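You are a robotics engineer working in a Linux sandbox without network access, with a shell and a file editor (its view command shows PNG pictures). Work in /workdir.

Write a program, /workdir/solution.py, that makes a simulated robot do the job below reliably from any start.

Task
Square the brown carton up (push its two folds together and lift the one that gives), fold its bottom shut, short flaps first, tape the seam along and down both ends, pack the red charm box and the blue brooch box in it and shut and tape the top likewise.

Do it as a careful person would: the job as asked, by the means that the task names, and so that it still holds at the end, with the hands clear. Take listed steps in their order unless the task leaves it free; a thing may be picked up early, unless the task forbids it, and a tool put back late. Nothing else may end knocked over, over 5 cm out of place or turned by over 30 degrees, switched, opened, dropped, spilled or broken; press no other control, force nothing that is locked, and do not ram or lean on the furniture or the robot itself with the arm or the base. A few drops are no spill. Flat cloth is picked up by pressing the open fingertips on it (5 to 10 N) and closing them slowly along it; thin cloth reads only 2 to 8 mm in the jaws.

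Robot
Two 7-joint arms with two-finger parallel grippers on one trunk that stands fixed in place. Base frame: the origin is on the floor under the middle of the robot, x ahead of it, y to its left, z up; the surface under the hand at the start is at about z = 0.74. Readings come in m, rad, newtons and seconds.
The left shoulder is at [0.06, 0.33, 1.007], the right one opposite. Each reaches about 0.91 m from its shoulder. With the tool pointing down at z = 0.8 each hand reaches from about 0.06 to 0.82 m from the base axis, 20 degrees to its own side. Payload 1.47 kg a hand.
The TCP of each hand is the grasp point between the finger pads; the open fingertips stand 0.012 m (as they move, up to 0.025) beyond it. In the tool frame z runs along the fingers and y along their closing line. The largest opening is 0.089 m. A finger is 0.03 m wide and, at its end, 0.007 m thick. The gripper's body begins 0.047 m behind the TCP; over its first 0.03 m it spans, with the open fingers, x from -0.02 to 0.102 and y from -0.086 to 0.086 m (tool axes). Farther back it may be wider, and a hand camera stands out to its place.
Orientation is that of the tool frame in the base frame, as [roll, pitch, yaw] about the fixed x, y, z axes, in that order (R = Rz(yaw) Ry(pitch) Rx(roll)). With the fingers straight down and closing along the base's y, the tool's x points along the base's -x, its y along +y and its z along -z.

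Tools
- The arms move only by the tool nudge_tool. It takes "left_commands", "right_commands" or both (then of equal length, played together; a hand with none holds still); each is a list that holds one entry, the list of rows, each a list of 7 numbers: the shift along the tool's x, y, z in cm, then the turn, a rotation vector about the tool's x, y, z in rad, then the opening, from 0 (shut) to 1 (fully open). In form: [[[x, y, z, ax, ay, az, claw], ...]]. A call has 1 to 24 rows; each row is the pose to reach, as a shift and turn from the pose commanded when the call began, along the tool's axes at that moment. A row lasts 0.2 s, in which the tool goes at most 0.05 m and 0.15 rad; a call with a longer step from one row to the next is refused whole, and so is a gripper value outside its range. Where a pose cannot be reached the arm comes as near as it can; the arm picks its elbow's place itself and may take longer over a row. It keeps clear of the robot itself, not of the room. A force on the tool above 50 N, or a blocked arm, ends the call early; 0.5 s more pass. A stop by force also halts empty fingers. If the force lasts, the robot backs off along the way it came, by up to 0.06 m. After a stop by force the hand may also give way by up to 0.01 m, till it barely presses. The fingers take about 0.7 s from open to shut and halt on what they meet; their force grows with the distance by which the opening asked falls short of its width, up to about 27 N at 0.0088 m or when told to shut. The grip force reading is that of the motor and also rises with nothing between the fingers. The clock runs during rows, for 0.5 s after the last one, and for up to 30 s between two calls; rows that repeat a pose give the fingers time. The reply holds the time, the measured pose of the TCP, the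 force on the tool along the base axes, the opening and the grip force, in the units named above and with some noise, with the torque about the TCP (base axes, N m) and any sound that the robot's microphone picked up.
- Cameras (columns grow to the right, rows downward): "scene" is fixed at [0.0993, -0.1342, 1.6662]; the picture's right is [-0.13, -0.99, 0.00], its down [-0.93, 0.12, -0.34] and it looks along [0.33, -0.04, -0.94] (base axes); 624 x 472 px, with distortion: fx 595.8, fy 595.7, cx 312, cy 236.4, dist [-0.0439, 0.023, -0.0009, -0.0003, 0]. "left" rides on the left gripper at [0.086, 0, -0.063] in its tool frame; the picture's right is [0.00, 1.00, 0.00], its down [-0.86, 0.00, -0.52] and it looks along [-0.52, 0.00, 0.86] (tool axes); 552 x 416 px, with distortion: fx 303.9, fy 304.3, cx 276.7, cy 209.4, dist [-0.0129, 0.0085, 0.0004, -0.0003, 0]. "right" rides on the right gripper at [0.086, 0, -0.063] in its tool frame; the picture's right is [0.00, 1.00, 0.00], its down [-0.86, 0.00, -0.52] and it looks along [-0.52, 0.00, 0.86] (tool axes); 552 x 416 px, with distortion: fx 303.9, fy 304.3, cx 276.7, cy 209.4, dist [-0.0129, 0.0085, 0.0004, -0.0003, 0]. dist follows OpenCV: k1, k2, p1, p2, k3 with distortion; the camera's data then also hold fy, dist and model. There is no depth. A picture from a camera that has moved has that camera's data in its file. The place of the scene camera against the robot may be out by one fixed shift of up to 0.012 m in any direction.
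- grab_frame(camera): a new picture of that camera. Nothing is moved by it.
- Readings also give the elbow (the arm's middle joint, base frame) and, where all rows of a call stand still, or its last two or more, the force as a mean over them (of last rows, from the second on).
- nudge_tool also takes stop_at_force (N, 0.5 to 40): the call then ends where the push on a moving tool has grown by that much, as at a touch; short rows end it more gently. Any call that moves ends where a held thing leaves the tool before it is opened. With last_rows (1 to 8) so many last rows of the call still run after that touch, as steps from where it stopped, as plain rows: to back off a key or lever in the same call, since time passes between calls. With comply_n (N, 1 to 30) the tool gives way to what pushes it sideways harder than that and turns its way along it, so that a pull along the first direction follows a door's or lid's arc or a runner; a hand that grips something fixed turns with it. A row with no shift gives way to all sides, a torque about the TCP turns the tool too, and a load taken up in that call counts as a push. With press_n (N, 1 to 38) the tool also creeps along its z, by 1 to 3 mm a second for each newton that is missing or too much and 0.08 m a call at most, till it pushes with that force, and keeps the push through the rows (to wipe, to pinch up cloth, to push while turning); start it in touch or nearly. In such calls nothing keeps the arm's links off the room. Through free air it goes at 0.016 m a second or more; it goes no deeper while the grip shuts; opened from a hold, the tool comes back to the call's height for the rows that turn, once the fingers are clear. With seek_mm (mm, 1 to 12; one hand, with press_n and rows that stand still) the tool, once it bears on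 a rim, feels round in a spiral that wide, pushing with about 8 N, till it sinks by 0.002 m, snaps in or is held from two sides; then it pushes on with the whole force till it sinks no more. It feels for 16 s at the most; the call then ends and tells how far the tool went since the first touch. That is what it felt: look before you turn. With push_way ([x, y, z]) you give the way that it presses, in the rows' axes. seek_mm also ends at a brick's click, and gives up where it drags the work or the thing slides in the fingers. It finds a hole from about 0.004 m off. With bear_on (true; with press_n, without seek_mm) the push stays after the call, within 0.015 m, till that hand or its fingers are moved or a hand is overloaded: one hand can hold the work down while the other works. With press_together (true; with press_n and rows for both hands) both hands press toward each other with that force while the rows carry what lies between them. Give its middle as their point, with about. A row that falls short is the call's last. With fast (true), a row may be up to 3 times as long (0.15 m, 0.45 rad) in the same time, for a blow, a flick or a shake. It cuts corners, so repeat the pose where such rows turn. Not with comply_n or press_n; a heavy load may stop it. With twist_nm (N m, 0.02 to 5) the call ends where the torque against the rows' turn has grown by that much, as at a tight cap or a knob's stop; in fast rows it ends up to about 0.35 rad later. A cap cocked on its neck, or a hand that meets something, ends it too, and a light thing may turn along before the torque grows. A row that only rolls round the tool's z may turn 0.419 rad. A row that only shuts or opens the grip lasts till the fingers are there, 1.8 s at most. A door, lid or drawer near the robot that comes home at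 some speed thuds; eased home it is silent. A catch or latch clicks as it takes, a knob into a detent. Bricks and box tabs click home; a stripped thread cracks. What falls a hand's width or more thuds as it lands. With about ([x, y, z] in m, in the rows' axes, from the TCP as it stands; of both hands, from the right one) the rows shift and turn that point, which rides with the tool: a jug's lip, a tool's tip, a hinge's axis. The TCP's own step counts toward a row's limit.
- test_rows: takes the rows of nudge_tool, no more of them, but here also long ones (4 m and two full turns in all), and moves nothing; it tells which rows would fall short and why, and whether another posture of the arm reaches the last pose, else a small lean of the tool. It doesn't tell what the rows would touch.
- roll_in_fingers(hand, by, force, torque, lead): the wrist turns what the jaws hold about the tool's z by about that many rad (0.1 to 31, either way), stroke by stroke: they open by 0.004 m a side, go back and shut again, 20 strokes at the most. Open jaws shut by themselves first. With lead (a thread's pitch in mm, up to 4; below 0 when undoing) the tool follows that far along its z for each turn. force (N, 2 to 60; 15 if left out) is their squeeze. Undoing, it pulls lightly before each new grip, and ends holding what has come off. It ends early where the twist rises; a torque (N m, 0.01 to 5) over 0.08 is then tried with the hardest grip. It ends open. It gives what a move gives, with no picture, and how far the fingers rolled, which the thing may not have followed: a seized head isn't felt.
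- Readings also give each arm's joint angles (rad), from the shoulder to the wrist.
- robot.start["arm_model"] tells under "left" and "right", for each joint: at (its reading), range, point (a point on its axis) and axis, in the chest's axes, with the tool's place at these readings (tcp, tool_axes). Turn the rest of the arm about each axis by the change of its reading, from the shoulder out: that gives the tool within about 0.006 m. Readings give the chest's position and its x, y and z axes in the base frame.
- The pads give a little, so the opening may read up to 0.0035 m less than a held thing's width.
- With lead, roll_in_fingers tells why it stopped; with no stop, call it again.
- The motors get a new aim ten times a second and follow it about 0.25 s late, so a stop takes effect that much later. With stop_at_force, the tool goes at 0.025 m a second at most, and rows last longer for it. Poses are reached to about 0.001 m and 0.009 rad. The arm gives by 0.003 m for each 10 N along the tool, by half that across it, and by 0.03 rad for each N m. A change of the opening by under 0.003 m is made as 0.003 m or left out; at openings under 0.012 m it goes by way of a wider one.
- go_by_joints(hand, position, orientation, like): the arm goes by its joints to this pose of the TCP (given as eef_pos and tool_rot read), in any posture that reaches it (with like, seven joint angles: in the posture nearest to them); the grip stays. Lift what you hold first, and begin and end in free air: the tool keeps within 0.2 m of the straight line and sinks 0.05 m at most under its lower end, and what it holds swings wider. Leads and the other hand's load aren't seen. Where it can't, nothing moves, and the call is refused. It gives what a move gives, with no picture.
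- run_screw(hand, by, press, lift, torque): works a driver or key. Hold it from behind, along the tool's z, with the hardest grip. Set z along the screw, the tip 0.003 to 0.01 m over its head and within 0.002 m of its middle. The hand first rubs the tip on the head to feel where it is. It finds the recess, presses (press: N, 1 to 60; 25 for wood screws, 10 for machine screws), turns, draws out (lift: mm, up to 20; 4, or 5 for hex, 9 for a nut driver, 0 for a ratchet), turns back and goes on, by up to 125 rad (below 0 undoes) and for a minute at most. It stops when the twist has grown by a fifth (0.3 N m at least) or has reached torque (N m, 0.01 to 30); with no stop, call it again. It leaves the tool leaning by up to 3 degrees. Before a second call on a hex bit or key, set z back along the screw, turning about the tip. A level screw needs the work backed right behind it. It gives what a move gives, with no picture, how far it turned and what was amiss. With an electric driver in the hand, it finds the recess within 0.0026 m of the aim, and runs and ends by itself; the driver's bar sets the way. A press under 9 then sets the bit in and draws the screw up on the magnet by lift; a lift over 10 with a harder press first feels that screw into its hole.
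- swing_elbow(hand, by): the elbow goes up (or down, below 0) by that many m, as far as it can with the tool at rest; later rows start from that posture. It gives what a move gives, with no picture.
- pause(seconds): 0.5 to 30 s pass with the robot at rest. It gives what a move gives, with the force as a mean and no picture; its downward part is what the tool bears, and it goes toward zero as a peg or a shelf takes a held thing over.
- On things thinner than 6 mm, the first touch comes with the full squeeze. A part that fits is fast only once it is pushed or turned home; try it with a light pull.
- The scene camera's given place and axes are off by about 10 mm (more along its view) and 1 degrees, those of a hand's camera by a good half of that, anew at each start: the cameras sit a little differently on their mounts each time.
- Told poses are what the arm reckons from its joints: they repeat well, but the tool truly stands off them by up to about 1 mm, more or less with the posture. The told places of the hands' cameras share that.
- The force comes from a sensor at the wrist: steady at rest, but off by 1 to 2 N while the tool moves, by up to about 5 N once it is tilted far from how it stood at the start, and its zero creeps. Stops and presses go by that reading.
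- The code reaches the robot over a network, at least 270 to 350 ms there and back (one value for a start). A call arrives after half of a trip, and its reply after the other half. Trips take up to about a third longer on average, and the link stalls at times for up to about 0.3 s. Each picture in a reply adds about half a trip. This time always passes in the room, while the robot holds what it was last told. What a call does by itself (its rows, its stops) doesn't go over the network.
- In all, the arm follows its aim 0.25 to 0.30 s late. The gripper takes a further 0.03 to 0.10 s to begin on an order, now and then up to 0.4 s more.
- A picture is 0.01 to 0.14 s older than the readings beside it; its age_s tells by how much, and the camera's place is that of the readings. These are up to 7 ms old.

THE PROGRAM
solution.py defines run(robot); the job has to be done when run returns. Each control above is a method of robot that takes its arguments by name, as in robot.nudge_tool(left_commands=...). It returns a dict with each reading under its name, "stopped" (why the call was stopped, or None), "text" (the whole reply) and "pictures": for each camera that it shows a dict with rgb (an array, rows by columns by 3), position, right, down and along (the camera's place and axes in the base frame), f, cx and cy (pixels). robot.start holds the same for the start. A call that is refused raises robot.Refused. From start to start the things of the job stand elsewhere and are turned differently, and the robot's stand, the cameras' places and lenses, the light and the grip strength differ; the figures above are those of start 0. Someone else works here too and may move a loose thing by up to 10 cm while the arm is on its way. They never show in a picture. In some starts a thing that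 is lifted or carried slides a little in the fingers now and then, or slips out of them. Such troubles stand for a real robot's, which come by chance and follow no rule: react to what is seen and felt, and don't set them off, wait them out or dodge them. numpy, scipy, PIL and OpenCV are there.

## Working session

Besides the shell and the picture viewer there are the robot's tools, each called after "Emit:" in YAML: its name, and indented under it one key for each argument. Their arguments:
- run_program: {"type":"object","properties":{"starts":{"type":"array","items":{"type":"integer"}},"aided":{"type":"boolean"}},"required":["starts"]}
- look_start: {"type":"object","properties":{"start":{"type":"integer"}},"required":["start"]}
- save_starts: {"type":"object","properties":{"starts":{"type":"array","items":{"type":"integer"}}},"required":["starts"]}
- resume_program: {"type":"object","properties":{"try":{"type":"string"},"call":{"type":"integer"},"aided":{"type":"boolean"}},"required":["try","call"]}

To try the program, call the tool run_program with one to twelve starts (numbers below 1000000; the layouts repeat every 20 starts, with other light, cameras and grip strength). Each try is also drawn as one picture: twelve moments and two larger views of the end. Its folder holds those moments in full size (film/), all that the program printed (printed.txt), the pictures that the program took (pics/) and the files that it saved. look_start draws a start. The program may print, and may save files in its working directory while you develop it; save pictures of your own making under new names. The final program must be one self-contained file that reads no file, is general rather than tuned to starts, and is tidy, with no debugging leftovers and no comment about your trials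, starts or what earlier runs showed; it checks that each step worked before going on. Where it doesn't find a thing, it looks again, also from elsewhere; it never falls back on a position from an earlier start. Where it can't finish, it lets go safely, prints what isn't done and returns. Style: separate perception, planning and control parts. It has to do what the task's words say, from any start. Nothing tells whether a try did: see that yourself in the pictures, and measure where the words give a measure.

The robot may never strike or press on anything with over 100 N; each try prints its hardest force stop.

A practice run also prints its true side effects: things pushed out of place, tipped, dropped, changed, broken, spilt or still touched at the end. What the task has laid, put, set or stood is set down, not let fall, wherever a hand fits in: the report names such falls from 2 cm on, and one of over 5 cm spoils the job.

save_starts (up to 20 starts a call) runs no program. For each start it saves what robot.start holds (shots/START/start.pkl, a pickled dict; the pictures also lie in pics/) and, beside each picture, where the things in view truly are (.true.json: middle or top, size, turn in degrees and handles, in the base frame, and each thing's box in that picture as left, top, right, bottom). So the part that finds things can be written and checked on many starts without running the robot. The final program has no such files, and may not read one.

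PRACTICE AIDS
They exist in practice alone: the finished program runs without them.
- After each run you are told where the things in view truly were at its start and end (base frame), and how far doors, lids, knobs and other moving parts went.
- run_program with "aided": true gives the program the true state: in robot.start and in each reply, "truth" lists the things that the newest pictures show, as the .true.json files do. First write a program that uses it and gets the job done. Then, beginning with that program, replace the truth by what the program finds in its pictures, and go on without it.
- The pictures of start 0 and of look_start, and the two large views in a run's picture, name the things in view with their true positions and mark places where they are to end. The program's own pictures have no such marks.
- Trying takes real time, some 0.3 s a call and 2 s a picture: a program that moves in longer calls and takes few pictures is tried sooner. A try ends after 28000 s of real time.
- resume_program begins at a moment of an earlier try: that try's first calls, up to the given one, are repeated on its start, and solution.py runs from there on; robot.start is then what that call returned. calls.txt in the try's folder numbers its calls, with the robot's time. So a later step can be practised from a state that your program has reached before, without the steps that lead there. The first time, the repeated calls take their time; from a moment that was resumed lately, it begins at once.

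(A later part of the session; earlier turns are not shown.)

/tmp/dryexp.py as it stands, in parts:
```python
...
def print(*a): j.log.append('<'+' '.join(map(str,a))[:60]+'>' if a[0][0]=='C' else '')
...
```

```bash
cd /workdir && cat src/60_tactics.py
```

```text
# ======================================================================================
# Planning: who does what, and where the carton is to stand for it
# ======================================================================================

SHORT_FOLD = 135
SHORT_REST, LONG_REST = 70, 48
SQUARE_ENOUGH, SHORT_FOLDED, LONG_FOLDED, SHUT = 70, 55, 27, 80
EASY, HARD = 0.9, 2.5
STATIONS = 600
BOTH_WAYS, EITHER = (1, -1), ((1,), (-1,))
BERTH_WAYS = tuple(itertools.product(BOTH_WAYS, BOTH_WAYS))
PINCHES = tuple(itertools.product((45, 55), (-20, 0, 20)))
SHUT_HOLDS = tuple((camera, *way) for camera in BOTH_WAYS for way in ((0, 0), (-15, 0), (15, 25), (-15, -25)))
STEADY_HOLDS = tuple(itertools.product(BOTH_WAYS, (20, 45), (0, 70, 135)))


class Plan(NamedTuple):
    """skill gives the skill for the thing as it is seen last; tracks tells each hand's part in it."""
    skill: Callable
    tracks: dict
    goal: Thing = None

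    @property
    def cost(self):
        return max(track.cost for track in self.tracks.values())

    def paths(self, thing):
        skill = self.skill(thing)
        return {side: skill(*track.choice) for side, track in self.tracks.items()}


def worst(plans):
    return max(plan.cost for plan in plans) if plans and None not in plans else np.inf


def cheapest(plans):
    return min(filter(None, plans), key=lambda plan: plan.cost, default=None)


def gun_load(grasp):
    return np.c_[grasp.inverse().points(Gun.SPHERES[:, :3]), Gun.SPHERES[:, 3]]


def box_load(box):
    centres = np.linspace(-1, 1, 4)[:, None] * X * (box.half[0] - box.half[1] / 2)
    return np.c_[box_grasp(box).inverse().points(centres), np.full(4, norm(box.half[1:]))]


class Tactics:
    """Each method returns None where there is no way."""

    def __init__(self, planner, world):
        self.planner, self.world = planner, world

    def two_handed(self, carton, skill, variants, goal=None):
        work = carton.blocks() + (goal.blocks() if goal else [])
        tracks = self.planner.pair(skill(carton), list(variants), self.world.blocks("carton"), work)
        return tracks and Plan(skill, tracks, goal)

    def one_handed(self, thing, skill, choices, goal=None, sides=SIDES, **options):
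        found = [Plan(skill, {side: track}, goal) for side in sides for track in self.planner.tracks(
            side, skill(thing), list(choices), self.world.blocks(thing.name), thing.blocks(), **options)[:1]]
        return cheapest(found)

    def passes(self, course, margin=0.008):
        """Whether a thing keeps clear of everything on a course, or at least comes no nearer."""
        room = [self.world.room_around(thing) for thing in course]
        return min(room) > min(margin, room[0] - margin / 3)

    def slides(self, start, goal):
        level = glide(start, goal, 0).inverse()
        return [replace(start, pose=glide(start, goal, t).carry(level.carry(start.pose))) for t in np.linspace(0, 1, 7)]

    def drag(self, carton, goal):
        if not self.passes(self.slides(carton, goal)):
            return None
        spots = ((0.15, 0.0), (0.14, 0.095), (0.14, -0.095))
        plans = [self.two_handed(carton, lambda seen: partial(dragging, seen, goal),
                                 itertools.product([spot], (0, 20), (0, 90, -90)), goal) for spot in spots]
        return cheapest(plans)

    def square(self, carton):
        if self.world.room(carton.opened(OVERFOLD).skin(), "carton") < 0.008:
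            return None
        return self.two_handed(carton, lambda seen: partial(squaring, seen), EITHER)

    def tip(self, carton, axis, sense, goal):
        swing = wrap(bearing(goal.pose.R[:, axis]) - bearing(carton.pose.R[:, axis]))
        course = partial(quarter_turn, axis=axis, sense=sense, spot=goal.pose.p, swing=swing)
        if abs(swing) > 80 or not self.passes(course(carton)):
            return None
        return self.two_handed(carton, lambda seen: partial(tipping, course(seen), axis, sense), PINCHES, goal)

    def carry(self, carton, goal, lift):
        """By a long flap while they stand, else between both hands."""
        if carton.long_flaps.max() > LONG_FOLDED:
            return cheapest(self.tip(carton, axis, 0, goal) for axis in (0, 1))
        if not self.passes(self.slides(carton, goal)):
            return None
        return self.one_handed(carton, lambda seen: partial(carrying, seen, goal, lift),
                               list(itertools.product(BOTH_WAYS, BOTH_WAYS)), goal)

    def fold_short(self, carton, deepest=SHORT_FOLD):
        return self.two_handed(carton, lambda seen: partial(short_folding, seen, deepest), [()])

    def fold_long(self, carton):
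        lead = np.diff(carton.long_flaps)[0] * carton.upper_end
        return cheapest(self.two_handed(carton, lambda seen, first=first: partial(long_folding, seen, first), [()])
                        for first in BOTH_WAYS if first * lead > -20)

    def tape(self, carton, grasp=GUN_GRASP):
        """The gun's plan, and those of the hand that holds the carton ahead of the gun and behind it."""
        blocks, work = self.world.blocks("carton", Gun.name), carton.blocks()
        helps = ((shutting, ("hover", "near", "climb", "onto", "start"), SHUT_HOLDS),
                 (steadying, ("corner", "down", "cut", "leave"), STEADY_HOLDS))

        @cache
        def holds(skill, variants, direction):
            choices = [(direction, *variant) for variant in variants]
            return self.planner.tracks("left", partial(skill, carton), choices, blocks, work)[:40]

        best = None
        for gun in self.planner.tracks("right", partial(taping, carton, grasp), EITHER, blocks, work,
                                       gun_load(grasp), seeds=24)[:14]:
            if best and gun.cost > worst(best) - 0.15:
                break
            plans = [Plan(lambda seen: partial(taping, seen, grasp), {"right": gun})]
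            for skill, stages, variants in helps:
                hold = next((t for t in holds(skill, variants, *gun.choice) if gun.gap_during(stages, t) > 0.006), None)
                if hold is None:
                    break
                plans.append(Plan(partial(partial, skill), {"left": hold}))
            if len(plans) == 3 and worst(plans) < worst(best):
                best = plans
        return best

    def take_gun(self, gun):
        if gun.upper_side < 1:
            return None
        return self.one_handed(gun, lambda seen: partial(gun_taking, seen), [()], sides=["right"], seeds=60)

    def right_gun(self, gun, home):
        """Bring a fallen gun a step nearer to lying where it can be taken."""
        def lay(there):
            spot = there if gun.upper_side else there.rolled(90 * np.sign(gun.pose.R[2, 1]))
            goal = gun.placed(spot.pose.p, there.yaw)
            course = righting_course(gun, goal)
            course.append(course[-1].upsets()[-1] if gun.upper_side < 0 else there)
            rolls = np.array([state.pose.points(ROLL_CENTRE) for state in course[4:]])
            if self.world.table.inset(rolls).min() < 0.05 or not self.passes(course, 0.015):
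                return None
            return self.one_handed(gun, lambda seen: partial(righting, righting_course(seen, goal)),
                                   list(itertools.product(BOTH_WAYS, (0, 20, 40))), course[-1], seeds=8)

        shifts = sorted(itertools.product(np.linspace(-0.2, 0.08, 8), np.linspace(-0.08, 0.28, 10)), key=norm)
        goals = (home.moved(*shift, by) for shift in shifts for by in (0, 25, -25) if gun.upper_side >= 0)
        halts = (home.moved(*shift, by) for by in (0, 45, -45, 90, -90, 135, -135, 180) for shift in shifts[::2])
        halts = (halt for halt in halts if gun.upper_side < 1 or halt.distance(gun) > 0.1)
        return next(filter(None, map(lay, itertools.chain(filter(self.take_gun, goals), halts))), None)

    def put_back(self, thing, side, grasp, open_grip):
        return self.one_handed(thing, lambda seen: partial(putting_back, seen), [(grasp, open_grip)],
                               sides=[side], seeds=60)

    def take_box(self, box):
        if box.on_end:
            return None
        return self.one_handed(box, lambda seen: partial(box_taking, seen), EITHER, seeds=8)

    def lay_down(self, box):
        """Lay a box that stands on an end at the nearest place where it can then be taken."""
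        def lay(there):
            goal = Box.lying(box.colour).placed(there.pose.p, there.yaw - 90)
            clear = self.world.table.inset(goal.skin()).min() > 0.01 and self.world.room_around(goal) > 0.02
            if not (clear and self.passes(self.slides(box, there)) and self.take_box(goal)):
                return None
            return self.one_handed(box, lambda seen: partial(laying_down, seen, there),
                                   list(itertools.product(BOTH_WAYS, (30, 45, 60))), goal, seeds=8)

        shifts = sorted(itertools.product(np.linspace(-0.1, 0.1, 5), repeat=2), key=norm)
        places = (box.moved(*shift, by) for shift in shifts for by in (0, 60, -60, 120, -120))
        return next((plan for plan in map(lay, places) if worst([plan]) < HARD), None)

    def pack(self, carton, box, side, way):
        return self.one_handed(carton, lambda seen: partial(packing, seen, box, box_grasp(box)), [way],
                               sides=[side], seeds=8)

    def out_of_the_way(self, box, side):
        """The box at a place further from the middle of the table, where a hand can put it and take it again."""
        def remoteness(there):
            return there.blocks()[0].distance(self.world.middle)

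        def free(there):
            return table.inset(there.skin()).min() > 0.015 and self.world.room(there.skin(), box.name) > 0.035

        table = self.world.table
        spots = table.pose.points(level_grid(np.arange(0.06, 0.45, 0.03), np.arange(0.05, table.width, 0.02), 0.0))
        yaws = bearing(table.pose.R[:, 0]) + vec(0, 180)
        places = [box.placed(spot, yaw) for spot in spots.reshape(-1, 3) for yaw in yaws]
        places = sorted((there for there in places if remoteness(there) > remoteness(box) + 0.03), key=remoteness)
        return next((there for there in filter(free, reversed(places))
                     if worst([self.put_back(there, side, box_grasp(box), 1.0), self.take_box(there)]) < EASY), None)

    def given(self, thing):
        return Tactics(self.planner, self.world.having(thing))

    def for_taping(self, carton):
        """All that shutting and taping the carton takes where it stands."""
        plans = self.tape(carton.folded(90, LONG_REST))
        return plans and [*plans, self.fold_long(carton), self.given(carton).take_gun(self.world.things[Gun.name])]

    def for_packing(self, carton, ways):
        """All that packing the carton and folding its short flaps takes where it stands, the boxes' plans first."""
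        boxes, fold, then = self.world.boxes, self.fold_short(carton), self.given(carton)
        takes = [fold and (then.lay_down(box) if box.on_end else then.take_box(box)) for box in boxes]
        if None in takes:
            return None
        packs = [[self.pack(carton, take.goal or box, *take.tracks, way) for box, take in zip(boxes, takes)]
                 for way in ways]
        return [*min(packs, key=worst), *takes, fold]

    def stations(self, carton, yaws, overhang=-0.008, margin=0.02):
        """The carton at some of the places and turns where it stands on the table, clear of everything."""
        table, level, (body,) = self.world.table, level_frame(carton, 0.0), carton.blocks()
        skin, corners = level.inverse().points(carton.skin()[::2]), self.world.corners("carton")
        spots = level_grid(np.arange(0.08, 0.3, 0.015), np.arange(0.2, table.width - 0.2, 0.015), 0.0)
        spots, found = table.pose.points(spots).reshape(-1, 1, 3), []
        for yaw in yaws:
            points, around = spots + skin @ turn(UP, yaw).T, level.points((corners - spots) @ turn(UP, yaw))
            room = np.minimum(self.world.room(points, "carton"), body.distance(around).min(1))
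            footing = table.inset(points[:, skin[:, 2] < TABLE + 0.012]).min(1)
            found += [(spot[0], yaw) for spot in spots[(room > margin) & (footing > -overhang)]]
        return [carton.placed(*found[index]) for index in self.planner.random.permutation(len(found))[:STATIONS]]

    def best_move(self, carton, stations, need, move, enough=8):
        """The plan that brings the carton to a station where what it needs next is easiest done.

        need gives the plans for that at a station. Stations are tried in turn, then round the best one.
        """
        rated = {}

        def rate(index):
            cost = worst(need(stations[index]))
            plan = cost < np.inf and move(stations[index])
            effort = max(plan.cost, 0.6) + carton.distance(stations[index]) if plan else np.inf
            rated[index] = cost + 0.5 * effort, plan

        def ranked():
            return sorted((index for index in rated if rated[index][1]), key=lambda index: rated[index][0])

        def with_errors(index):
            errors = ((0.006, 0.005, 2.5), (-0.006, 0.005, -2.5), (0.0, -0.007, 0.0))
            return rated[index][0] + np.mean([min(3.0, worst(need(stations[index].moved(*e)))) for e in errors])

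        for index in range(len(stations)):
            rate(index)
            if len(ranked()) >= enough:
                break
        if not ranked():
            return None
        best, untried = stations[ranked()[0]], set(range(len(stations))) - set(rated)
        for index in sorted(untried, key=lambda i: best.distance(stations[i]))[:2 * enough]:
            rate(index)
        return rated[min(ranked()[:4], key=with_errors)][1]

    def drag_to_square(self, carton):
        """A slide to where the flat carton can be squared up, or else to where such a slide can begin."""
        def onward(there):
            drags = (self.drag(there, goal) for goal in sorted(goals, key=there.distance)[:8])
            return [next(filter(None, drags), None)]

        yaws = [yaw for yaw in np.r_[-130:-49:5, 50:131:5] if abs(wrap(yaw - carton.yaw)) < 125]
        goals, slide = self.stations(carton, yaws, 0.06, 0.012), partial(self.drag, carton)
        plan = self.best_move(carton, goals, lambda there: [self.square(there)], slide, 16)
        goals = [] if plan else list(filter(self.square, goals))
        if goals:
            halts = self.stations(carton, carton.yaw + np.arange(-60, 61, 10), 0.13)
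            return self.best_move(carton, halts, onward, slide)
        return plan

    def carry_for(self, carton, need, lift):
        stations = self.stations(carton, carton.yaw + np.arange(-120, 121, 8))
        return self.best_move(carton, stations, need, lambda there: self.carry(carton, there, lift))

    def tips(self, carton, end):
        """The quarter turns that bring an end nearer to being up: axis, sense and the carton after it."""
        turns = [(axis, sense, carton.tipped(carton.pose.R[:, axis], 90 * sense).settled())
                 for axis in (0, 1) for sense in BOTH_WAYS if abs(carton.pose.R[2, axis]) < 0.5]
        return [turned for turned in turns if turned[2].upper_end * end > carton.upper_end * end]

    def tip_toward(self, carton, end, need):
        """A quarter turn toward having an end up, or else a swing on the table that makes one possible."""
        def onward(there):
            if there.upper_end == end:
                return need(there)
            return [cheapest(self.tip(there, *turned) for turned in self.tips(there, end))]

        def swings(axis):
            return np.arange(-30, 31, 10) - wrap(bearing(carton.pose.R[:, axis]) + 90, 180)

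        def search(axis, sense, tipped):
            if abs(swings(axis).mean()) > 62 or not self.planner.pair(
                    partial(tipping, [carton] * 2, axis, sense), list(PINCHES), self.world.blocks("carton")):
                return None
            return self.best_move(carton, self.stations(tipped, tipped.yaw + swings(axis)), onward,
                                  partial(self.tip, carton, axis, sense), 5)

        return (cheapest(search(*turned) for turned in self.tips(carton, end))
                or cheapest(search(axis, 0, carton) for axis in {turned[0] for turned in self.tips(carton, end)}))
```

```bash
cd /workdir && sed -n '/^class Gun/,/^class Table/p' src/25_things.py; grep -n "^[A-Z_, ]* = " src/25_things.py | tail -22 | cut -c1-160; sed -n '/^class Thing/,/^class Carton/p' src/25_things.py
```

```text
class Gun(Thing):
    """The origin is the middle of the roller; x points to the nose, y to the roll, z along the roller."""
    name = "tape gun"
    PLATE = ((0.006, -0.005), (0.006, 0.006), (-0.076, 0.074), (-0.18, 0.07), (-0.18, 0.012))
    SPHERES = np.array([(-0.008, 0.006, 0, 0.030), (-0.045, 0.022, 0, 0.034)]
                       + [(*centre, 0.036) for centre in circle(ROLL_CENTRE, 0.027, 6)]
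                       + [(x, 0.033, 0, 0.021) for x in (-0.185, -0.22, -0.255, -0.285)])

    @classmethod
    def lying(cls):
        return cls(Pose(vec(0, 0, TABLE + GUN_HALF_WIDTH), np.eye(3)))

    @property
    def upper_side(self):
        """Which end of the roller is up, or 0 while it stands."""
        return int(np.round(self.pose.R[2, 2]))

    def lies_like(self, other):
        return self.upper_side == other.upper_side and self.distance(other) < 0.04

    def upsets(self):
        """On either side, on its roller and on its roll."""
        rests = ((0, 0, GUN_HALF_WIDTH), (180, 0, 0.025), (90, -6.6, ROLLER), (-90, -21, 0.147))
        return [Gun(Pose(at_height(self.pose.p, TABLE + z), turn(UP, self.yaw) @ turn(Y, pitch) @ turn(X, roll)))
                for roll, pitch, z in rests]

    def skin(self):
        return np.concatenate([block.corners() for block in self.blocks()])

    def rolled(self, by):
        """A gun that lies on a side, turned about its length round the edge that stays on the table."""
        R = turn(heading(self.yaw), by)
        pivot = at_height(min(self.skin(), key=lambda corner: R[2] @ corner), TABLE)
        return Gun(Pose(pivot + R @ (self.pose.p - pivot), R @ self.pose.R))

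    def blocks(self):
        z = GUN_HALF_WIDTH
        roll = [Block(self.pose.points(ROLL_CENTRE), self.pose.R @ turn(UP, a), vec(0.053, 0.022, z))
                for a in (0, 45, 90, 135)]
        return roll + [Block.between((-0.295, 0.021, -z), (-0.16, 0.046, 0.017), self.pose),
                       Block.between((-0.07, -0.012, -z), (0.012, 0.04, z), self.pose)]

    def solids(self):
        def disc(radius, low, high):
            return self.pose.points(np.concatenate([circle(ROLL_CENTRE + UP * z, radius) for z in (low, high)]))

        plate = self.pose.points(np.c_[self.PLATE, np.full(len(self.PLATE), -GUN_HALF_WIDTH)])
        side = Solid(plate) if self.pose.R[2, 2] < -0.7 else Solid(disc(0.037, 0.024, 0.025), "red")
        return [Solid(disc(ROLL_RADIUS, -0.024, 0.024), "orange"), side,
                Solid(Block.between(HANDLE_LOW, HANDLE_HIGH, self.pose).corners(), "red")]

    def marks(self):
        def mark(colour, local, above, weight):
            points = local @ self.pose.R.T @ turn(UP, self.yaw)
            return Mark(colour, self.pose.p[2] + points[:, 2].mean() + above, points[:, :2], weight)

        handle = mark("red", np.linspace((-0.285, 0.033, 0), (-0.185, 0.033, 0), 12), 0.012, 0.4)
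        if not self.upper_side:
            return [handle, mark("orange", ROLL_CENTRE + rectangle(0.03, 0.014) @ (X, UP), 0.045, 0.6)]
        return [handle, mark("orange", circle(ROLL_CENTRE, 0.046), 0.024, 0.4),
                mark("red", circle(ROLL_CENTRE, 0.028), 0.024, 0.2)]


@dataclass(frozen=True)
class Carton(Thing):
    """x runs along the seam and z toward the top flaps; the origin is the middle of the tube.

    skew is the angle between its walls. flaps holds, for the bottom and for the top, how far the
    short flaps at -x and +x and the long flaps at -y and +y are folded in; taped holds the ends that are sealed.
    """
    skew: float = 90.0
    flaps: dict = field(default_factory=lambda: {BOTTOM: np.zeros(4), TOP: np.zeros(4)})
    taped: tuple = ()
    name = "carton"

    @classmethod
    def flat(cls):
        return cls(Pose(np.zeros(3), frame(vec(0, 1, 0), vec(1, 0, 0))), FLAT_SKEW).settled()

    @property
    def upper_end(self):
        """Which end is up, or 0 while it lies on a wall."""
        return int(np.round(self.pose.R[2, 2]))

    @property
    def yaw(self):
        axes = self.pose.R
        return bearing(axes[:, 0] if abs(axes[2, 0]) < 0.7 else axes[:, 1])

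    @property
    def short_flaps(self):
        return self.flaps[self.upper_end][:2]

    @property
    def long_flaps(self):
        return self.flaps[self.upper_end][2:]

    @property
    def floor_height(self):
        return self.pose.p[2] - SHORT_HINGE

    @property
    def lid_height(self):
        return self.pose.p[2] + LONG_HINGE + BOARD

    def panels(self):
        """Corners of the four walls and the eight flaps."""
        along, across = vec(1, 0, 0), vec(cos(self.skew), -sin(self.skew), 0)
        panels = []
        for index, (middle, edge, hinge) in enumerate(((-along * HALF_LENGTH, across * HALF_WIDTH, SHORT_HINGE),
                                                       (along * HALF_LENGTH, -across * HALF_WIDTH, SHORT_HINGE),
                                                       (across * HALF_WIDTH, along * HALF_LENGTH, LONG_HINGE),
                                                       (-across * HALF_WIDTH, -along * HALF_LENGTH, LONG_HINGE))):
            out = unit(np.cross(edge, UP))
            panels.append(middle + out * BOARD / 2 + CUBE @ np.array([edge, out * BOARD / 2, UP * hinge]))
            for end, angles in self.flaps.items():
                tipward = end * UP * cos(angles[index]) - out * sin(angles[index])
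                face = end * UP * sin(angles[index]) + out * cos(angles[index])
                halves = np.array([edge - unit(edge) * 0.002, face * BOARD / 2, tipward * FLAP / 2])
                panels.append(middle + end * UP * hinge + halves[1] + halves[2] + CUBE @ halves)
        return self.pose.points(np.array(panels))

    def skin(self):
        """Points all over its panels."""
        a, b = np.meshgrid(np.linspace(0, 1, 6), np.linspace(0, 1, 3))
        corners = self.panels()[:, None, :, :]
        first = corners[..., 0, :]
        return (first + a.reshape(-1, 1) * (corners[..., 4, :] - first)
                + b.reshape(-1, 1) * (corners[..., 1, :] - first)).reshape(-1, 3)

    def settled(self):
        """The same, resting on the table with the face that is lowest."""
        normals = np.array([Y, UP, vec(sin(self.skew), cos(self.skew), 0)]) @ self.pose.R.T
        upward = max([*normals, *-normals], key=lambda normal: normal[2])
        level = replace(self, pose=Pose(self.pose.p, swing_onto(upward, UP) @ self.pose.R))
        return replace(level, pose=level.pose.shifted(UP * (TABLE - level.panels()[..., 2].min())))

    def opened(self, skew):
        """The same at another skew, with the wall that it lies on where it is."""
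        by = self.pose.R[:, 0] * HALF_WIDTH * (cos(skew) - cos(self.skew))
        return replace(self, skew=skew, pose=self.pose.shifted(by)).settled()

    def folded(self, short=None, long=None):
        """The same with the upper end's short or long flaps at an angle."""
        angles = self.flaps[self.upper_end].copy()
        for which, angle in ((slice(0, 2), short), (slice(2, 4), long)):
            if angle is not None:
                angles[which] = angle
        return replace(self, flaps={**self.flaps, self.upper_end: angles})

    def sealed(self):
        return replace(self.folded(90, 90), taped=(*self.taped, self.upper_end))

    def tipped(self, axis, by):
        """The same, turned about a level axis, with its lowest point on the table."""
        turned = replace(self, pose=Pose(self.pose.p, turn(axis, by) @ self.pose.R))
        return replace(turned, pose=turned.pose.shifted(UP * (TABLE - turned.panels()[..., 2].min())))

    def upsets(self):
        return [self.tipped(axis, by).settled() for axis in self.pose.R.T[:2] for by in (90, -90) if self.upper_end]

    def bounds(self, origin):
        """Its least and greatest coordinates in a frame."""
        corners = origin.inverse().points(self.panels().reshape(-1, 3))
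        return corners.min(0), corners.max(0)

    def blocks(self):
        return [Block.between(*self.bounds(self.pose), self.pose)]

    def solids(self):
        return [Solid(corners, "tan") for corners in self.panels()]

    def marks(self):
        low, high = self.bounds(Pose(at_height(self.pose.p, 0), turn(UP, self.yaw)))
        middle, half = (low + high)[:2] / 2, (high - low)[:2] / 2
        top = high[2]
        if self.upper_end:
            top = self.lid_height if self.long_flaps.min() > 30 else top - 0.005
        return [Mark("tan", top, middle + rectangle(*half - 0.008)[np.abs(rectangle(1, 1)[:, 1]) > 0.6], 0.6),
                Mark("tan", TABLE + 0.007, middle + rectangle(*half - 0.008), 0.4),
                Mark("tan", top, middle + rectangle(*half + 0.012), -0.6)]

    def varied(self, x):
        carton = replace(self.moved(*x[:3]), skew=self.skew + x[3])
        if self.upper_end:
            return replace(carton, flaps={**self.flaps, self.upper_end: self.flaps[self.upper_end] + x[4:]})
        return carton.settled()

    def doubts(self):
        flaps = []
        if self.upper_end:
            covered = self.long_flaps.max() > 30
            flaps = np.repeat((0.01 if covered else 4.0, 0.01 if self.upper_end in self.taped else 4.0), 2)
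        return np.r_[super().doubts(), 0.01 if self.skew < 5 else 1.0 if self.taped else 4.0, flaps]


class Table(NamedTuple):
5:TABLE = 0.74
6:BOARD = 0.0035
7:HALF_LENGTH, HALF_WIDTH = 0.105, 0.075
8:LONG_HINGE, SHORT_HINGE, FLAP = 0.0504, 0.0464, 0.0766
9:BOTTOM, TOP = -1, 1
10:FLAT_SKEW = 2.0
11:ROLLER, ROLL_CENTRE, ROLL_RADIUS, GUN_HALF_WIDTH = 0.012, vec(-0.105, 0.058, 0.0), 0.055, 0.029
12:HANDLE_LOW, HANDLE_HIGH = vec(-0.295, 0.022, -0.016), vec(-0.168, 0.044, 0.016)
13:BOX_SIZES = {"red": vec(0.120, 0.052, 0.030), "blue": vec(0.085, 0.055, 0.034)}
14:LEAFLET_SIZE = vec(0.195, 0.42, 0.265)
15:TABLE_DEPTH = 0.62
141:    PLATE = ((0.006, -0.005), (0.006, 0.006), (-0.076, 0.074), (-0.18, 0.07), (-0.18, 0.012))
142:    SPHERES = np.array([(-0.008, 0.006, 0, 0.030), (-0.045, 0.022, 0, 0.034)]
169:        R = turn(heading(self.yaw), by)
345:ROBOT_STAND = [Block.between((-0.3, -0.6, 0.0), (0.17, 0.6, TABLE)),
347:UNSEEN_ROOM = ROBOT_STAND + [Block.between((0.2, -1.2, 0.0), (1.3, 1.2, 0.86)),
class Thing:
    """Something that lies on the table."""
    pose: Pose

    @property
    def yaw(self):
        return bearing(self.pose.R[:, 0])

    def moved(self, dx, dy, by):
        return replace(self, pose=Pose(self.pose.p + vec(dx, dy, 0), turn(UP, by) @ self.pose.R))

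    def placed(self, spot, yaw):
        return self.moved(*(spot[:2] - self.pose.p[:2]), yaw - self.yaw)

    def varied(self, x):
        """The thing with the changes that a fit may make; doubts() gives their likely sizes."""
        return self.moved(*x[:3])

    def doubts(self):
        return vec(0.02, 0.02, 8.0)

    def upsets(self):
        """The other ways in which it may have come to rest after a fall or a knock."""
        return []

    def distance(self, other, arm=0.15):
        """How far apart two places of the thing are, with a turn counted at an arm."""
        return norm(self.pose.p[:2] - other.pose.p[:2]) + arm * np.radians(abs(wrap(self.yaw - other.yaw)))


@dataclass(frozen=True)
class Box(Thing):
    """x runs along its length or, while it stands on an end, along its width.

    Its deep lid has the colour, its base is cream. upper_side is 1 with the lid up, -1 down and 0 toward y.
    """
    colour: str = "red"
    upper_side: int = 1
    on_end: bool = False

    @classmethod
    def lying(cls, colour, upper_side=1, on_end=False):
        box = cls(Pose(UP * TABLE, np.eye(3)), colour, upper_side, on_end)
        return replace(box, pose=box.pose.shifted(UP * box.half[2]))

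    @property
    def name(self):
        return self.colour + " box"

    @property
    def half(self):
        return BOX_SIZES[self.colour][[0, 1, 2] if self.upper_side else [1, 2, 0] if self.on_end else [0, 2, 1]] / 2

    def upsets(self):
        rests = ((1, False), (-1, False), (0, False), (0, True))
        return [Box.lying(self.colour, *rest).placed(self.pose.p, self.yaw) for rest in rests]

    def distance(self, other, arm=0.15):
        return super().distance(other, min(arm, 2 * self.half[0]))

    def blocks(self):
        return [Block(self.pose.p, self.pose.R, self.half)]

    def skin(self):
        return self.pose.points((CUBE[:, None] + CUBE).reshape(-1, 3) / 2 * self.half)

    def parts(self):
        """By colour, the lid and, unless it is underneath, the base."""
        lidward = self.half * (UP * self.upper_side if self.upper_side else Y)
        shifts = {self.colour: 0.4 * lidward, **({"cream": -0.6 * lidward} if self.upper_side < 1 else {})}
        return {colour: Block(self.pose.points(by), self.pose.R, self.half - abs(by)) for colour, by in shifts.items()}

    def solids(self):
        if self.upper_side > 0:
            return [Solid(self.parts()[self.colour].corners(), self.colour)]
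        return [Solid(corners, colour, out) for colour, part in self.parts().items() for corners, out in part.faces()
                if out @ unit(part.centre - self.pose.p) > -0.5]

    def marks(self):
        marks = []
        for colour, (centre, _, half) in self.parts().items():
            middle, covered = self.pose.inverse().points(centre)[:2], self.upper_side < 0 and colour == self.colour
            z, inset = (centre[2], 0.0) if covered else (centre[2] + half[2], 0.006)
            inner, outer = (0.4, -0.4) if colour == "cream" else (1.0 + covered, -0.5)
            marks += [Mark(colour, z, middle + rectangle(*half[:2] - inset), inner),
                      Mark(colour, z, middle + rectangle(*half[:2] + 0.012), outer)]
        return marks


@dataclass(frozen=True)
class Gun(Thing):
    """The origin is the middle of the roller; x points to the nose, y to the roll, z along the roller."""
    name = "tape gun"
    PLATE = ((0.006, -0.005), (0.006, 0.006), (-0.076, 0.074), (-0.18, 0.07), (-0.18, 0.012))
    SPHERES = np.array([(-0.008, 0.006, 0, 0.030), (-0.045, 0.022, 0, 0.034)]
                       + [(*centre, 0.036) for centre in circle(ROLL_CENTRE, 0.027, 6)]
                       + [(x, 0.033, 0, 0.021) for x in (-0.185, -0.22, -0.255, -0.285)])

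    @classmethod
    def lying(cls):
        return cls(Pose(vec(0, 0, TABLE + GUN_HALF_WIDTH), np.eye(3)))

    @property
    def upper_side(self):
        """Which end of the roller is up, or 0 while it stands."""
        return int(np.round(self.pose.R[2, 2]))

    def lies_like(self, other):
        return self.upper_side == other.upper_side and self.distance(other) < 0.04

    def upsets(self):
        """On either side, on its roller and on its roll."""
        rests = ((0, 0, GUN_HALF_WIDTH), (180, 0, 0.025), (90, -6.6, ROLLER), (-90, -21, 0.147))
        return [Gun(Pose(at_height(self.pose.p, TABLE + z), turn(UP, self.yaw) @ turn(Y, pitch) @ turn(X, roll)))
                for roll, pitch, z in rests]

    def skin(self):
        return np.concatenate([block.corners() for block in self.blocks()])

    def rolled(self, by):
        """A gun that lies on a side, turned about its length round the edge that stays on the table."""
        R = turn(heading(self.yaw), by)
        pivot = at_height(min(self.skin(), key=lambda corner: R[2] @ corner), TABLE)
        return Gun(Pose(pivot + R @ (self.pose.p - pivot), R @ self.pose.R))

    def blocks(self):
        z = GUN_HALF_WIDTH
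        roll = [Block(self.pose.points(ROLL_CENTRE), self.pose.R @ turn(UP, a), vec(0.053, 0.022, z))
                for a in (0, 45, 90, 135)]
        return roll + [Block.between((-0.295, 0.021, -z), (-0.16, 0.046, 0.017), self.pose),
                       Block.between((-0.07, -0.012, -z), (0.012, 0.04, z), self.pose)]

    def solids(self):
        def disc(radius, low, high):
            return self.pose.points(np.concatenate([circle(ROLL_CENTRE + UP * z, radius) for z in (low, high)]))

        plate = self.pose.points(np.c_[self.PLATE, np.full(len(self.PLATE), -GUN_HALF_WIDTH)])
        side = Solid(plate) if self.pose.R[2, 2] < -0.7 else Solid(disc(0.037, 0.024, 0.025), "red")
        return [Solid(disc(ROLL_RADIUS, -0.024, 0.024), "orange"), side,
                Solid(Block.between(HANDLE_LOW, HANDLE_HIGH, self.pose).corners(), "red")]

    def marks(self):
        def mark(colour, local, above, weight):
            points = local @ self.pose.R.T @ turn(UP, self.yaw)
            return Mark(colour, self.pose.p[2] + points[:, 2].mean() + above, points[:, :2], weight)

        handle = mark("red", np.linspace((-0.285, 0.033, 0), (-0.185, 0.033, 0), 12), 0.012, 0.4)
        if not self.upper_side:
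            return [handle, mark("orange", ROLL_CENTRE + rectangle(0.03, 0.014) @ (X, UP), 0.045, 0.6)]
        return [handle, mark("orange", circle(ROLL_CENTRE, 0.046), 0.024, 0.4),
                mark("red", circle(ROLL_CENTRE, 0.028), 0.024, 0.2)]


@dataclass(frozen=True)
class Carton(Thing):
```

```bash
cd /workdir && grep -n "^def \|^[A-Z_]* = " src/55_skills.py | tr '\n' ';' | cut -c1-1500; echo; sed -n '/^def gun_taking/,/^def box_grasp/p' src/55_skills.py | head -120; cat dev/pt.py
```

```text
8:HOVER = 0.10;9:OVERFOLD = 136;10:GUN_GRASP = Pose(vec(-0.205, 0.033, 0.0), frame(leaning(X, 45), X));13:def located(origin, **stages):;17:def level_frame(thing, z, role=1):;21:def glide(start, goal, t):;27:def dragging(start, goal, role, spot, lean, roll):;38:def fold_stop(skew, press, camera):;46:def fold_lifter(skew, press, camera, grip=0.5):;60:def squaring(carton, role, camera):;89:def quarter_turn(carton, axis, sense, spot, swing):;97:def tipping(course, axis, sense, role, cone, bias, grip=0.6):;113:def carrying(start, goal, lift, role, camera):;123:def flap_push(hinge, angle, radius, lean):;130:def short_folding(carton, deepest, role):;140:def long_folding(carton, first, role, lean=37):;167:def shutting(carton, direction, camera, lean, twist):;176:def steadying(carton, direction, camera, lean, toward):;183:def taping(carton, grasp, direction):;205:def gun_taking(gun):;212:def righting_course(gun, goal):;219:def righting(course, camera, lean):;236:def putting_back(thing, grasp, open_grip):;253:BERTHS = {"red": Berth(0.036, -0.010, 39, -8, -24, 0.027), "blue": Berth(-0.047, 0.018, 33, 12, 7, -0.019)};256:def box_grasp(box):;262:def box_taking(box, end):;269:def laying_down(box, there, camera, lean):;284:def packing(carton, box, grasp, end, mirror):;

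def gun_taking(gun):
    """Take the gun by its handle. Its nose would droop, but the tilted hand's palm props its tail."""
    around = GUN_GRASP.gripping(0.55)
    return located(gun.pose, hover=[around.shifted(vec(0.01, 0, 0.085))], near=[around],
                   lift=[GUN_GRASP.shifted(UP * 0.03), GUN_GRASP.shifted(vec(0.04, 0, 0.09))])


def righting_course(gun, goal):
    """A fallen gun on its way to a goal; one that lies the wrong way up is there tilted onto its roll."""
    lift = UP * 0.02 * (not gun.upper_side)
    across = [Gun(gun.pose.toward(goal.pose, t).shifted(lift)) for t in np.linspace(0, 1, 7)]
    return [gun, *across, *(map(goal.rolled, (20, 40, 58, 74)) if gun.upper_side < 0 else [goal])]


def righting(course, camera, lean):
    """Lead a gun by its handle, with its head on the table; carry one that stands by its roll, and nudge it over."""
    gun = course[0]
    up = gun.pose.R[2]
    spot, grip = (GUN_GRASP.p - X * 0.022, 0.7) if gun.upper_side else (ROLL_CENTRE + up * 0.03, 1.0)
    grasp = Pose(spot, frame(X * sin(lean) - up * cos(lean), X * camera))
    first, *holds, last = (there.pose.carry(grasp) for there in course)
    around, free = first.gripping(grip), last.gripping(grip)
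    if gun.upper_side:
        leave = [free._replace(R=hold.R) for hold in reversed(holds[6:])]
    else:
        arc = ((0.012, 0.0), (0.05, 0.024), (0.1, 0.024))
        leave = [free.shifted(UP * rise - course[-1].pose.R[:, 2] * by) for by, rise in arc]
    return dict(hover=[around.shifted(UP * 0.085)], near=[around], carry=[hold.shifted(UP * 0.003) for hold in holds],
                down=[last], release=[free], leave=[*leave, leave[-1].shifted(UP * 0.085)])


def putting_back(thing, grasp, open_grip):
    """Set a thing down where it is to lie, and let go of it."""
    free = grasp.gripping(open_grip)
    return located(thing.pose, hover=[grasp.shifted(vec(0.02, 0, 0.09))], near=[grasp.shifted(UP * 0.02)], down=[grasp],
                   release=[free], leave=[free.shifted(vec(0.01, 0, 0.085))])


class Berth(NamedTuple):
    """A box's place in the carton, and how the hand holds it so as to fit in there too."""
    along: float
    across: float
    yaw: float
    roll: float
    pitch: float
    offset: float


BERTHS = {"red": Berth(0.036, -0.010, 39, -8, -24, 0.027), "blue": Berth(-0.047, 0.018, 33, 12, 7, -0.019)}


def box_grasp(box):
exec(open('/workdir/dev/ld.py').read()); exec(open('/workdir/dev/harness.py').read().split('def run(robot)')[0])
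def state(r,k): return loads_(open(glob.glob('/workdir/runs/%s/state_%02d.pkl'%(r if r[-1]=='/' else r+'*',k),recursive=True)[0],'rb').read())
def rec(r,n):
    d=loads_(open(glob.glob('/workdir/runs/%s/v%04d.pkl'%(r if r[-1]=='/' else r+'*',n),recursive=True)[0],'rb').read())
    v=View(d['camera'],{**d['pic'],'rgb':cv2.imdecode(d['pic']['rgb'],1)},d['spheres'])
    if d['mounts']: v.correct(d['mounts'][v.camera],d['greys'][v.camera])
    d['view']=v; return d
def draw(v,*things,col=(0,255,0)):
    im=v.rgb.copy()
    for th in things:
        S=th.solids(); V=np.concatenate([s.vertices for s in S]); a,b,sh,n,c=outline(v,S)
        for p in v.project(V[a]*(1-sh)+V[b]*sh): cv2.circle(im,(int(p[0]+.5),int(p[1]+.5)),1,col,-1)
    return im
def ns(r): return [int(x[-8:-4]) for x in sorted(glob.glob('/workdir/runs/%s/v[0-9]*.pkl'%r))]
def lines(r,*keys): return [(int(l.split('#')[1].split()[0]),l.strip()) for l in open('/workdir/runs/'+r+'/log.txt') if '#' in l and all(k in l for k in keys)]
def runs(p): return [x.split('/')[-1]+'/' for x in sorted(glob.glob('/workdir/runs/%s*'%p))]
```

```bash
cd /workdir && python3 - <<'E'
from PIL import Image
import glob,pickle,numpy as np
ims=[]
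for s in (200,202,206,211,213,218):
    fs=sorted(glob.glob('runs/097_start%d/pics/*scene*.png'%s))
    im=Image.open(fs[-1]).convert('RGB'); print(s,fs[-1],im.size); ims.append(im.resize((520,393)))
W=Image.new('RGB',(1560,786))
for i,im in enumerate(ims): W.paste(im,(520*(i%3),393*(i//3)))
W.save('view/a.png')
E
```

```text
200 runs/097_start200/pics/464_scene.png (624, 472)
202 runs/097_start202/pics/780_scene.png (624, 472)
206 runs/097_start206/pics/275_scene.png (624, 472)
211 runs/097_start211/pics/805_scene.png (624, 472)
213 runs/097_start213/pics/587_scene.png (624, 472)
218 runs/097_start218/pics/357_scene.png (624, 472)
```

View /workdir/view/a.png

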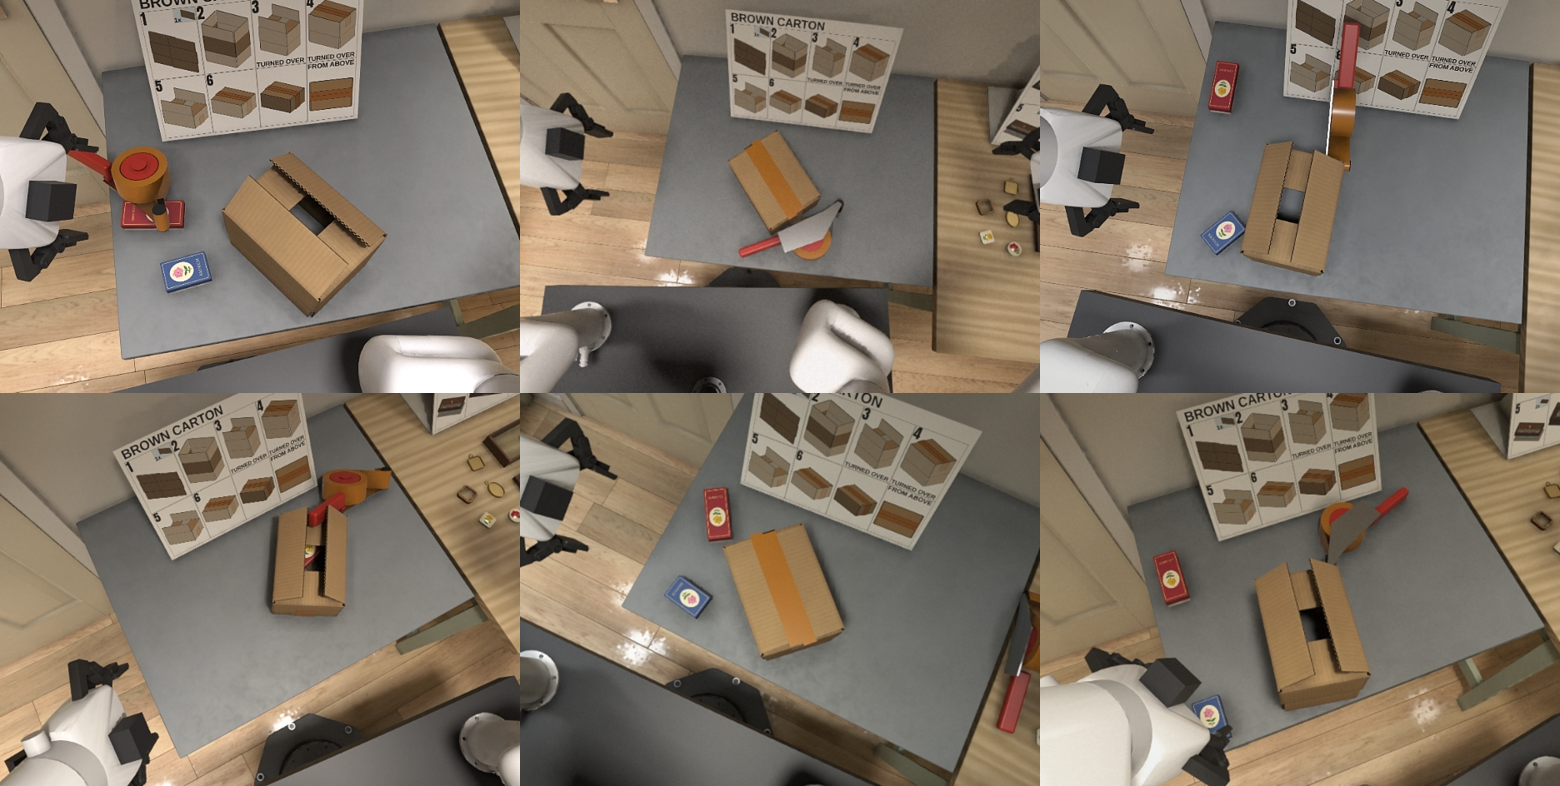

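```bash
cd /workdir && cat src/78_worker.py src/75_mover.py; sed -n '/^class World/,$p' src/25_things.py
```

```text
def adjusted(poses, planned, actual):
    """Poses with the same offset, in the tool's own axes, as an actual pose has from a planned one."""
    offset = planned.inverse().carry(actual)
    return [pose.carry(offset).gripping(pose.grip) for pose in poses]


class Worker:
    """Plays the skills' paths, given by side and stage, and feels whether they take hold."""

    def __init__(self, hands):
        self.hands = hands

    def play(self, paths, *stages, step=0.02, guard=None, patience=3):
        """With a guard the hands go slowly, and it is a setback if they meet that much more force."""
        poses = {side: sum((path[stage] for stage in stages), []) for side, path in paths.items()}
        stop = self.hands.follow(poses, step, patience, **({"stop_at_force": guard} if guard else {}))
        if stop:
            raise Setback(stop)

    def approach(self, paths, *stages):
        self.play(paths, *stages, guard=12)

    def forces(self, paths):
        self.hands.rest()
        return {side: self.hands.force(side) for side in paths}

    def press(self, paths, stage, ways, force, give, later=(), step=0.008):
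        """Play a stage that ends in touch, set the push, and pass on to later stages how far that took the hands."""
        unloaded = self.forces(paths)
        self.play(paths, stage, step=step)
        if self.hands.bear(ways, force, unloaded, give) < 0.5 * force:
            raise Setback("the hand did not meet the carton")
        for side, path in paths.items():
            path.update({name: adjusted(path[name], path[stage][-1], self.hands.aim[side]) for name in later})

    def drag(self, paths):
        for side, path in paths.items():
            self.press({side: path}, "touch", {side: -UP}, 7.0, 0.0004, ["slide"], step=0.004)
        self.play(paths, "slide", step=0.012)
        self.play(paths, "leave")

    def square(self, paths):
        self.approach(paths, "down")
        unloaded = self.forces(paths)
        self.play(paths, "pop", step=0.005)
        if max(norm(self.hands.force(side) - unloaded[side]) for side in paths) > 21:
            self.play(paths, "down", "near", "hover", step=0.01)
            raise Setback("the fold did not give")
        self.play(paths, "rise", step=0.01)
        self.play(paths, "pin", step=0.005)
        if max(self.hands.force(side)[2] - unloaded[side][2] for side in paths) < 9:
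            raise Setback("the hand did not pin the carton")
        self.play(paths, "overfold")
        self.play(paths, "back", step=0.015)
        self.play(paths, "leave", step=0.015)

    def tip(self, paths):
        ways = {side: unit(path["pinch"][0].p - path["near"][0].p) for side, path in paths.items()}
        self.press(paths, "pinch", ways, 9.0, 0.0006, ["turn", "down"], step=0.01)
        self.play(paths, "turn", step=0.025)
        self.play(paths, "down", "release", step=0.008)
        self.play(paths, "leave", step=0.03)

    def carry(self, paths):
        (side, path), = paths.items()
        self.hands.grip(side, path["carry"][0].grip)
        if not self.hands.holds(side):
            raise Setback("the grip did not take hold")
        self.play(paths, "carry", step=0.015, patience=0)
        self.play(paths, "down", step=0.008)
        self.hands.grip(side, path["release"][0].grip)
        self.play(paths, "leave")

    def fold_short(self, paths):
        """Flaps that come to rest on what is packed are folded far enough."""
        self.play({side: {"fold": path["fold"][:-2]} for side, path in paths.items()}, "fold", guard=20)
        self.hands.follow({side: path["fold"][-2:] for side, path in paths.items()}, stop_at_force=7)
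        self.play(paths, "back", "leave")

    def fold_long(self, paths):
        self.play(paths, "hold", guard=25)
        self.play(paths, "first", guard=35)
        self.play(paths, "cross")
        self.play(paths, "second", guard=35)
        self.play(paths, "back", "leave")

    def grasp(self, paths, width):
        (side, path), = paths.items()
        self.hands.grip(side, path["lift"][0].grip)
        if not self.hands.holds(side) or abs(self.hands.opening(side) - width + 0.001) > 0.0045:
            self.hands.grip(side, path["near"][0].grip)
            self.play(paths, "hover")
            raise Setback("the grip did not take hold")

    def set_down(self, paths):
        """Lower what is held till it stands, and let go; if it meets something early, take it up again."""
        (side, path), = paths.items()
        self.play(paths, "hover")
        if not self.hands.move(side, *path["near"], step=0.01, stop_at_force=4.0):
            self.hands.move(side, path["down"][0].shifted(-UP * 0.01), step=0.002, stop_at_force=3.0)
        if not self.hands.holds(side):
            raise Setback("the hand lost what it held")
        if self.hands.aim[side].p[2] > path["down"][0].p[2] + 0.022:
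            raise Setback("something is in the way of what is set down")
        self.hands.load[side] = NO_LOAD
        self.hands.grip(side, path["release"][0].grip)
        self.play(paths, "leave", step=0.015)

    def set_down_here(self, side, open_grip):
        """Lower what is held straight down, and let go only if something bears it."""
        stop = self.hands.shift(side, UP * (TABLE - self.hands.aim[side].p[2]), step=0.005, stop_at_force=3.0)
        if stop and not self.hands.fell_short(side):
            self.hands.load[side] = NO_LOAD
            self.hands.grip(side, open_grip)
            self.hands.shift(side, UP * HOVER, step=0.015)

    @contextmanager
    def holding(self, paths):
        """Keep the left hand pressed on the lid meanwhile."""
        self.play(paths, "hover")
        self.press(paths, "press", {"left": -UP}, 12.0, 0.0005)
        yield
        self.play(paths, "hover")

    def withdraw(self, carton):
        """Let go of the carton, and raise the hands from wherever they are till they are clear of it."""
        block, = carton.blocks()
        height, paths = block.corners()[:, 2].max() + 0.06, {}
        for side in SIDES:
            loaded = len(self.hands.load[side])
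            if self.hands.holds(side) and not loaded:
                self.hands.shift(side, -UP * 0.025, step=0.002, stop_at_force=3.0)
                self.hands.grip(side, 0.5)
            aim = self.hands.aim[side]
            lowest = aim.points(self.hands.spheres(side)[:, :3])[:, 2].min()
            if lowest < height:
                outside = block.distance(aim.p) > -0.005 and not loaded
                back = aim.shifted(UP * 0.005 + unit(at_height(aim.p - block.centre, 0)) * 0.02 * outside)
                paths[side] = [back, back.shifted(UP * (height - lowest))]
        for side in [*paths] * 2:
            self.hands.move(side, paths[side].pop(0), step=0.01, stop_at_force=15.0)


class Mover:
    """Brings the arms through free air to where their work begins."""

    def __init__(self, hands, planner):
        self.hands, self.planner = hands, planner
        self.blocks = lambda: UNSEEN_ROOM
        self.middle = vec(0.5, -0.1, TABLE)
        self.cares = {side: () for side in SIDES}
        self.standing_by = {}

    def routes(self, goals, order):
        hulls, routes = {side: self.hands.hull(side) for side in SIDES}, {}
        for side in order:
            (q, grip), load = goals[side], self.hands.load[side]
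            hand = np.r_[hand_spheres(min(grip, self.hands.pose(side).grip)), load]
            routes[side] = self.planner.route(side, self.hands.joints(side), q, hand, self.blocks(),
                                              hulls[other(side)], self.cares[side])
            if routes[side] is None:
                return None
            hulls[side] = self.hands.arms[side].hull(q, np.r_[hand_spheres(grip), load])
        return routes

    def reach(self, goals):
        """Go to postures and openings, given by side; tells whether there was a way."""
        routes = next(filter(None, (self.routes(goals, order) for order in itertools.permutations(goals))), {})
        for side, route in routes.items():
            grip = goals[side][1]
            self.hands.grip(side, min(grip, self.hands.aim[side].grip))
            for q in route:
                stop = self.hands.hop(side, q, LOADED_STRIDE if len(self.hands.load[side]) else STRIDE)
                if stop:
                    raise Setback(f"the {side} arm did not get through: {stop}")
            self.hands.grip(side, grip)
        return bool(routes)

    def point_camera(self, side, eye, target, rolls=range(-180, 180, 30)):
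        """Bring a hand's camera to a viewpoint; tells whether there was a way."""
        load, needs = self.hands.load[side], self.cares[side][:1]
        grip = self.hands.aim[side].grip if len(load) else 1.0
        poses = [camera_pose(eye, target, roll, grip) for roll in rolls]
        choices = [(pose,) for pose in poses if all(need(pose.p, pose.R) > 0 for need in needs)]
        tracks = choices and self.planner.tracks(side, lambda pose: {"hover": [pose]}, choices, self.blocks(),
                                                 load=load, near=self.hands.joints(side), seeds=8)
        return any(self.reach({side: (track.q[0], grip)}) for track in tracks[:4])

    def stands_by(self, side):
        return side in self.standing_by and norm(self.hands.joints(side) - self.standing_by[side]) < 0.05

    def retire(self, side, further=0.0):
        """Bring an arm out of the way, to where its camera overlooks the table."""
        out = self.hands.arms[side].mirror
        for y, z in ((0.42, 1.22), (0.46, 1.3), (0.36, 1.36)):
            if self.point_camera(side, vec(0.36, self.middle[1] + out * (y + further), z), self.middle + UP * 0.08):
                self.standing_by[side] = self.hands.joints(side)
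                return

    def stand_by(self, *sides):
        """Each arm gets two tries, for the other may be in its way at first."""
        for side in 2 * (sides or SIDES):
            if not self.stands_by(side):
                self.retire(side)
        if not all(map(self.stands_by, sides or SIDES)):
            raise Setback("an arm found no way out")

    def give_way(self, side, track):
        """An arm that stands by goes further off if the other's work comes near it."""
        for further in (0.1, 0.2):
            if self.stands_by(side) and sphere_gap(track.centres, track.radii, *self.hands.hull(side)).min() < 0.04:
                self.retire(side, further)

    def begin(self, plan, thing):
        """Bring the hands of a plan to their first poses."""
        paths = plan.paths(thing)
        for side, track in plan.tracks.items():
            if other(side) not in paths:
                self.give_way(other(side), track)
        goals = {side: (track.q[0], paths[side]["hover"][0].grip) for side, track in plan.tracks.items()}
        if not self.reach(goals):
            raise Setback("there is no way to where the work begins")


class World:
    """The table, what stands around it, and by name the things that lie on it."""

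    def __init__(self, table, leaflet):
        self.table, self.things = table, {}
        wall = (TABLE_DEPTH, -2, 0), (2, 2, 3)
        next_table = (-0.15, -2, 0), (1, -0.09, TABLE + 0.06)
        next_leaflet = (0.36, -2, 0), (1, -0.13, TABLE + 0.3)
        around = [Block.between(*span, table.pose) for span in (wall, next_table, next_leaflet)]
        self.fixtures = ROBOT_STAND + leaflet + around

    def having(self, thing):
        """The same world with a thing at another place."""
        world = copy(self)
        world.things = {**self.things, thing.name: thing}
        return world

    @property
    def middle(self):
        """The middle of the free part of the table."""
        return self.table.pose.points(vec(0.2, self.table.width / 2, TABLE))

    @property
    def boxes(self):
        return [thing for thing in self.things.values() if isinstance(thing, Box)]

    def blocks(self, *but):
        things = [thing for name, thing in self.things.items() if name not in but]
        return self.fixtures + [block for thing in things for block in thing.blocks()]

    def corners(self, *but):
        return np.concatenate([block.corners() for block in self.blocks(*but)])

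    def room(self, points, *but):
        """How far clouds of points are from the nearest obstacle."""
        return np.minimum.reduce([block.distance(points).min(-1) for block in self.blocks(*but)])

    def room_around(self, thing):
        """How far a thing is from everything else."""
        corners = self.corners(thing.name)
        return min(self.room(thing.skin(), thing.name), *(block.distance(corners).min() for block in thing.blocks()))
```

```bash
cd /workdir && for d in runs/0[6-9]*; do f=$d/printed.txt; [ -f $f ] && grep -H -E "^Could not (tape|take the tape|put the tape)" $f | grep -v TESTDROP | cut -c6-150 | head -3; done | grep -v "^097" | sed 's/printed.txt:Could not//; s/the right arm did not get through: stopped (right hand)://' | cut -c1-110 | head -50
```

```text
062_start61/ tape the bottom yet:  the held thing left the tool; the
071_start76/ put the tape gun back yet: the hand lost what it held
077_start119/ take the tape gun yet: stopped in row 10 (right hand): the held thing left the tool; the command
093_start144/ tape the bottom yet: the tape gun had slid in the fingers
094_start142/ put the tape gun back yet: stopped in row 1 (right hand): the held thing left the tool; the comm
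095_start150/ put the tape gun back yet:  the held thing left the to
095_start150/ put the tape gun back yet: the tape gun has moved
095_start164/ tape the top yet:  the held thing left the tool; the c
095_start164/ tape the top yet: the tape gun has moved
095_start164/ tape the top yet: the tape gun has moved
```

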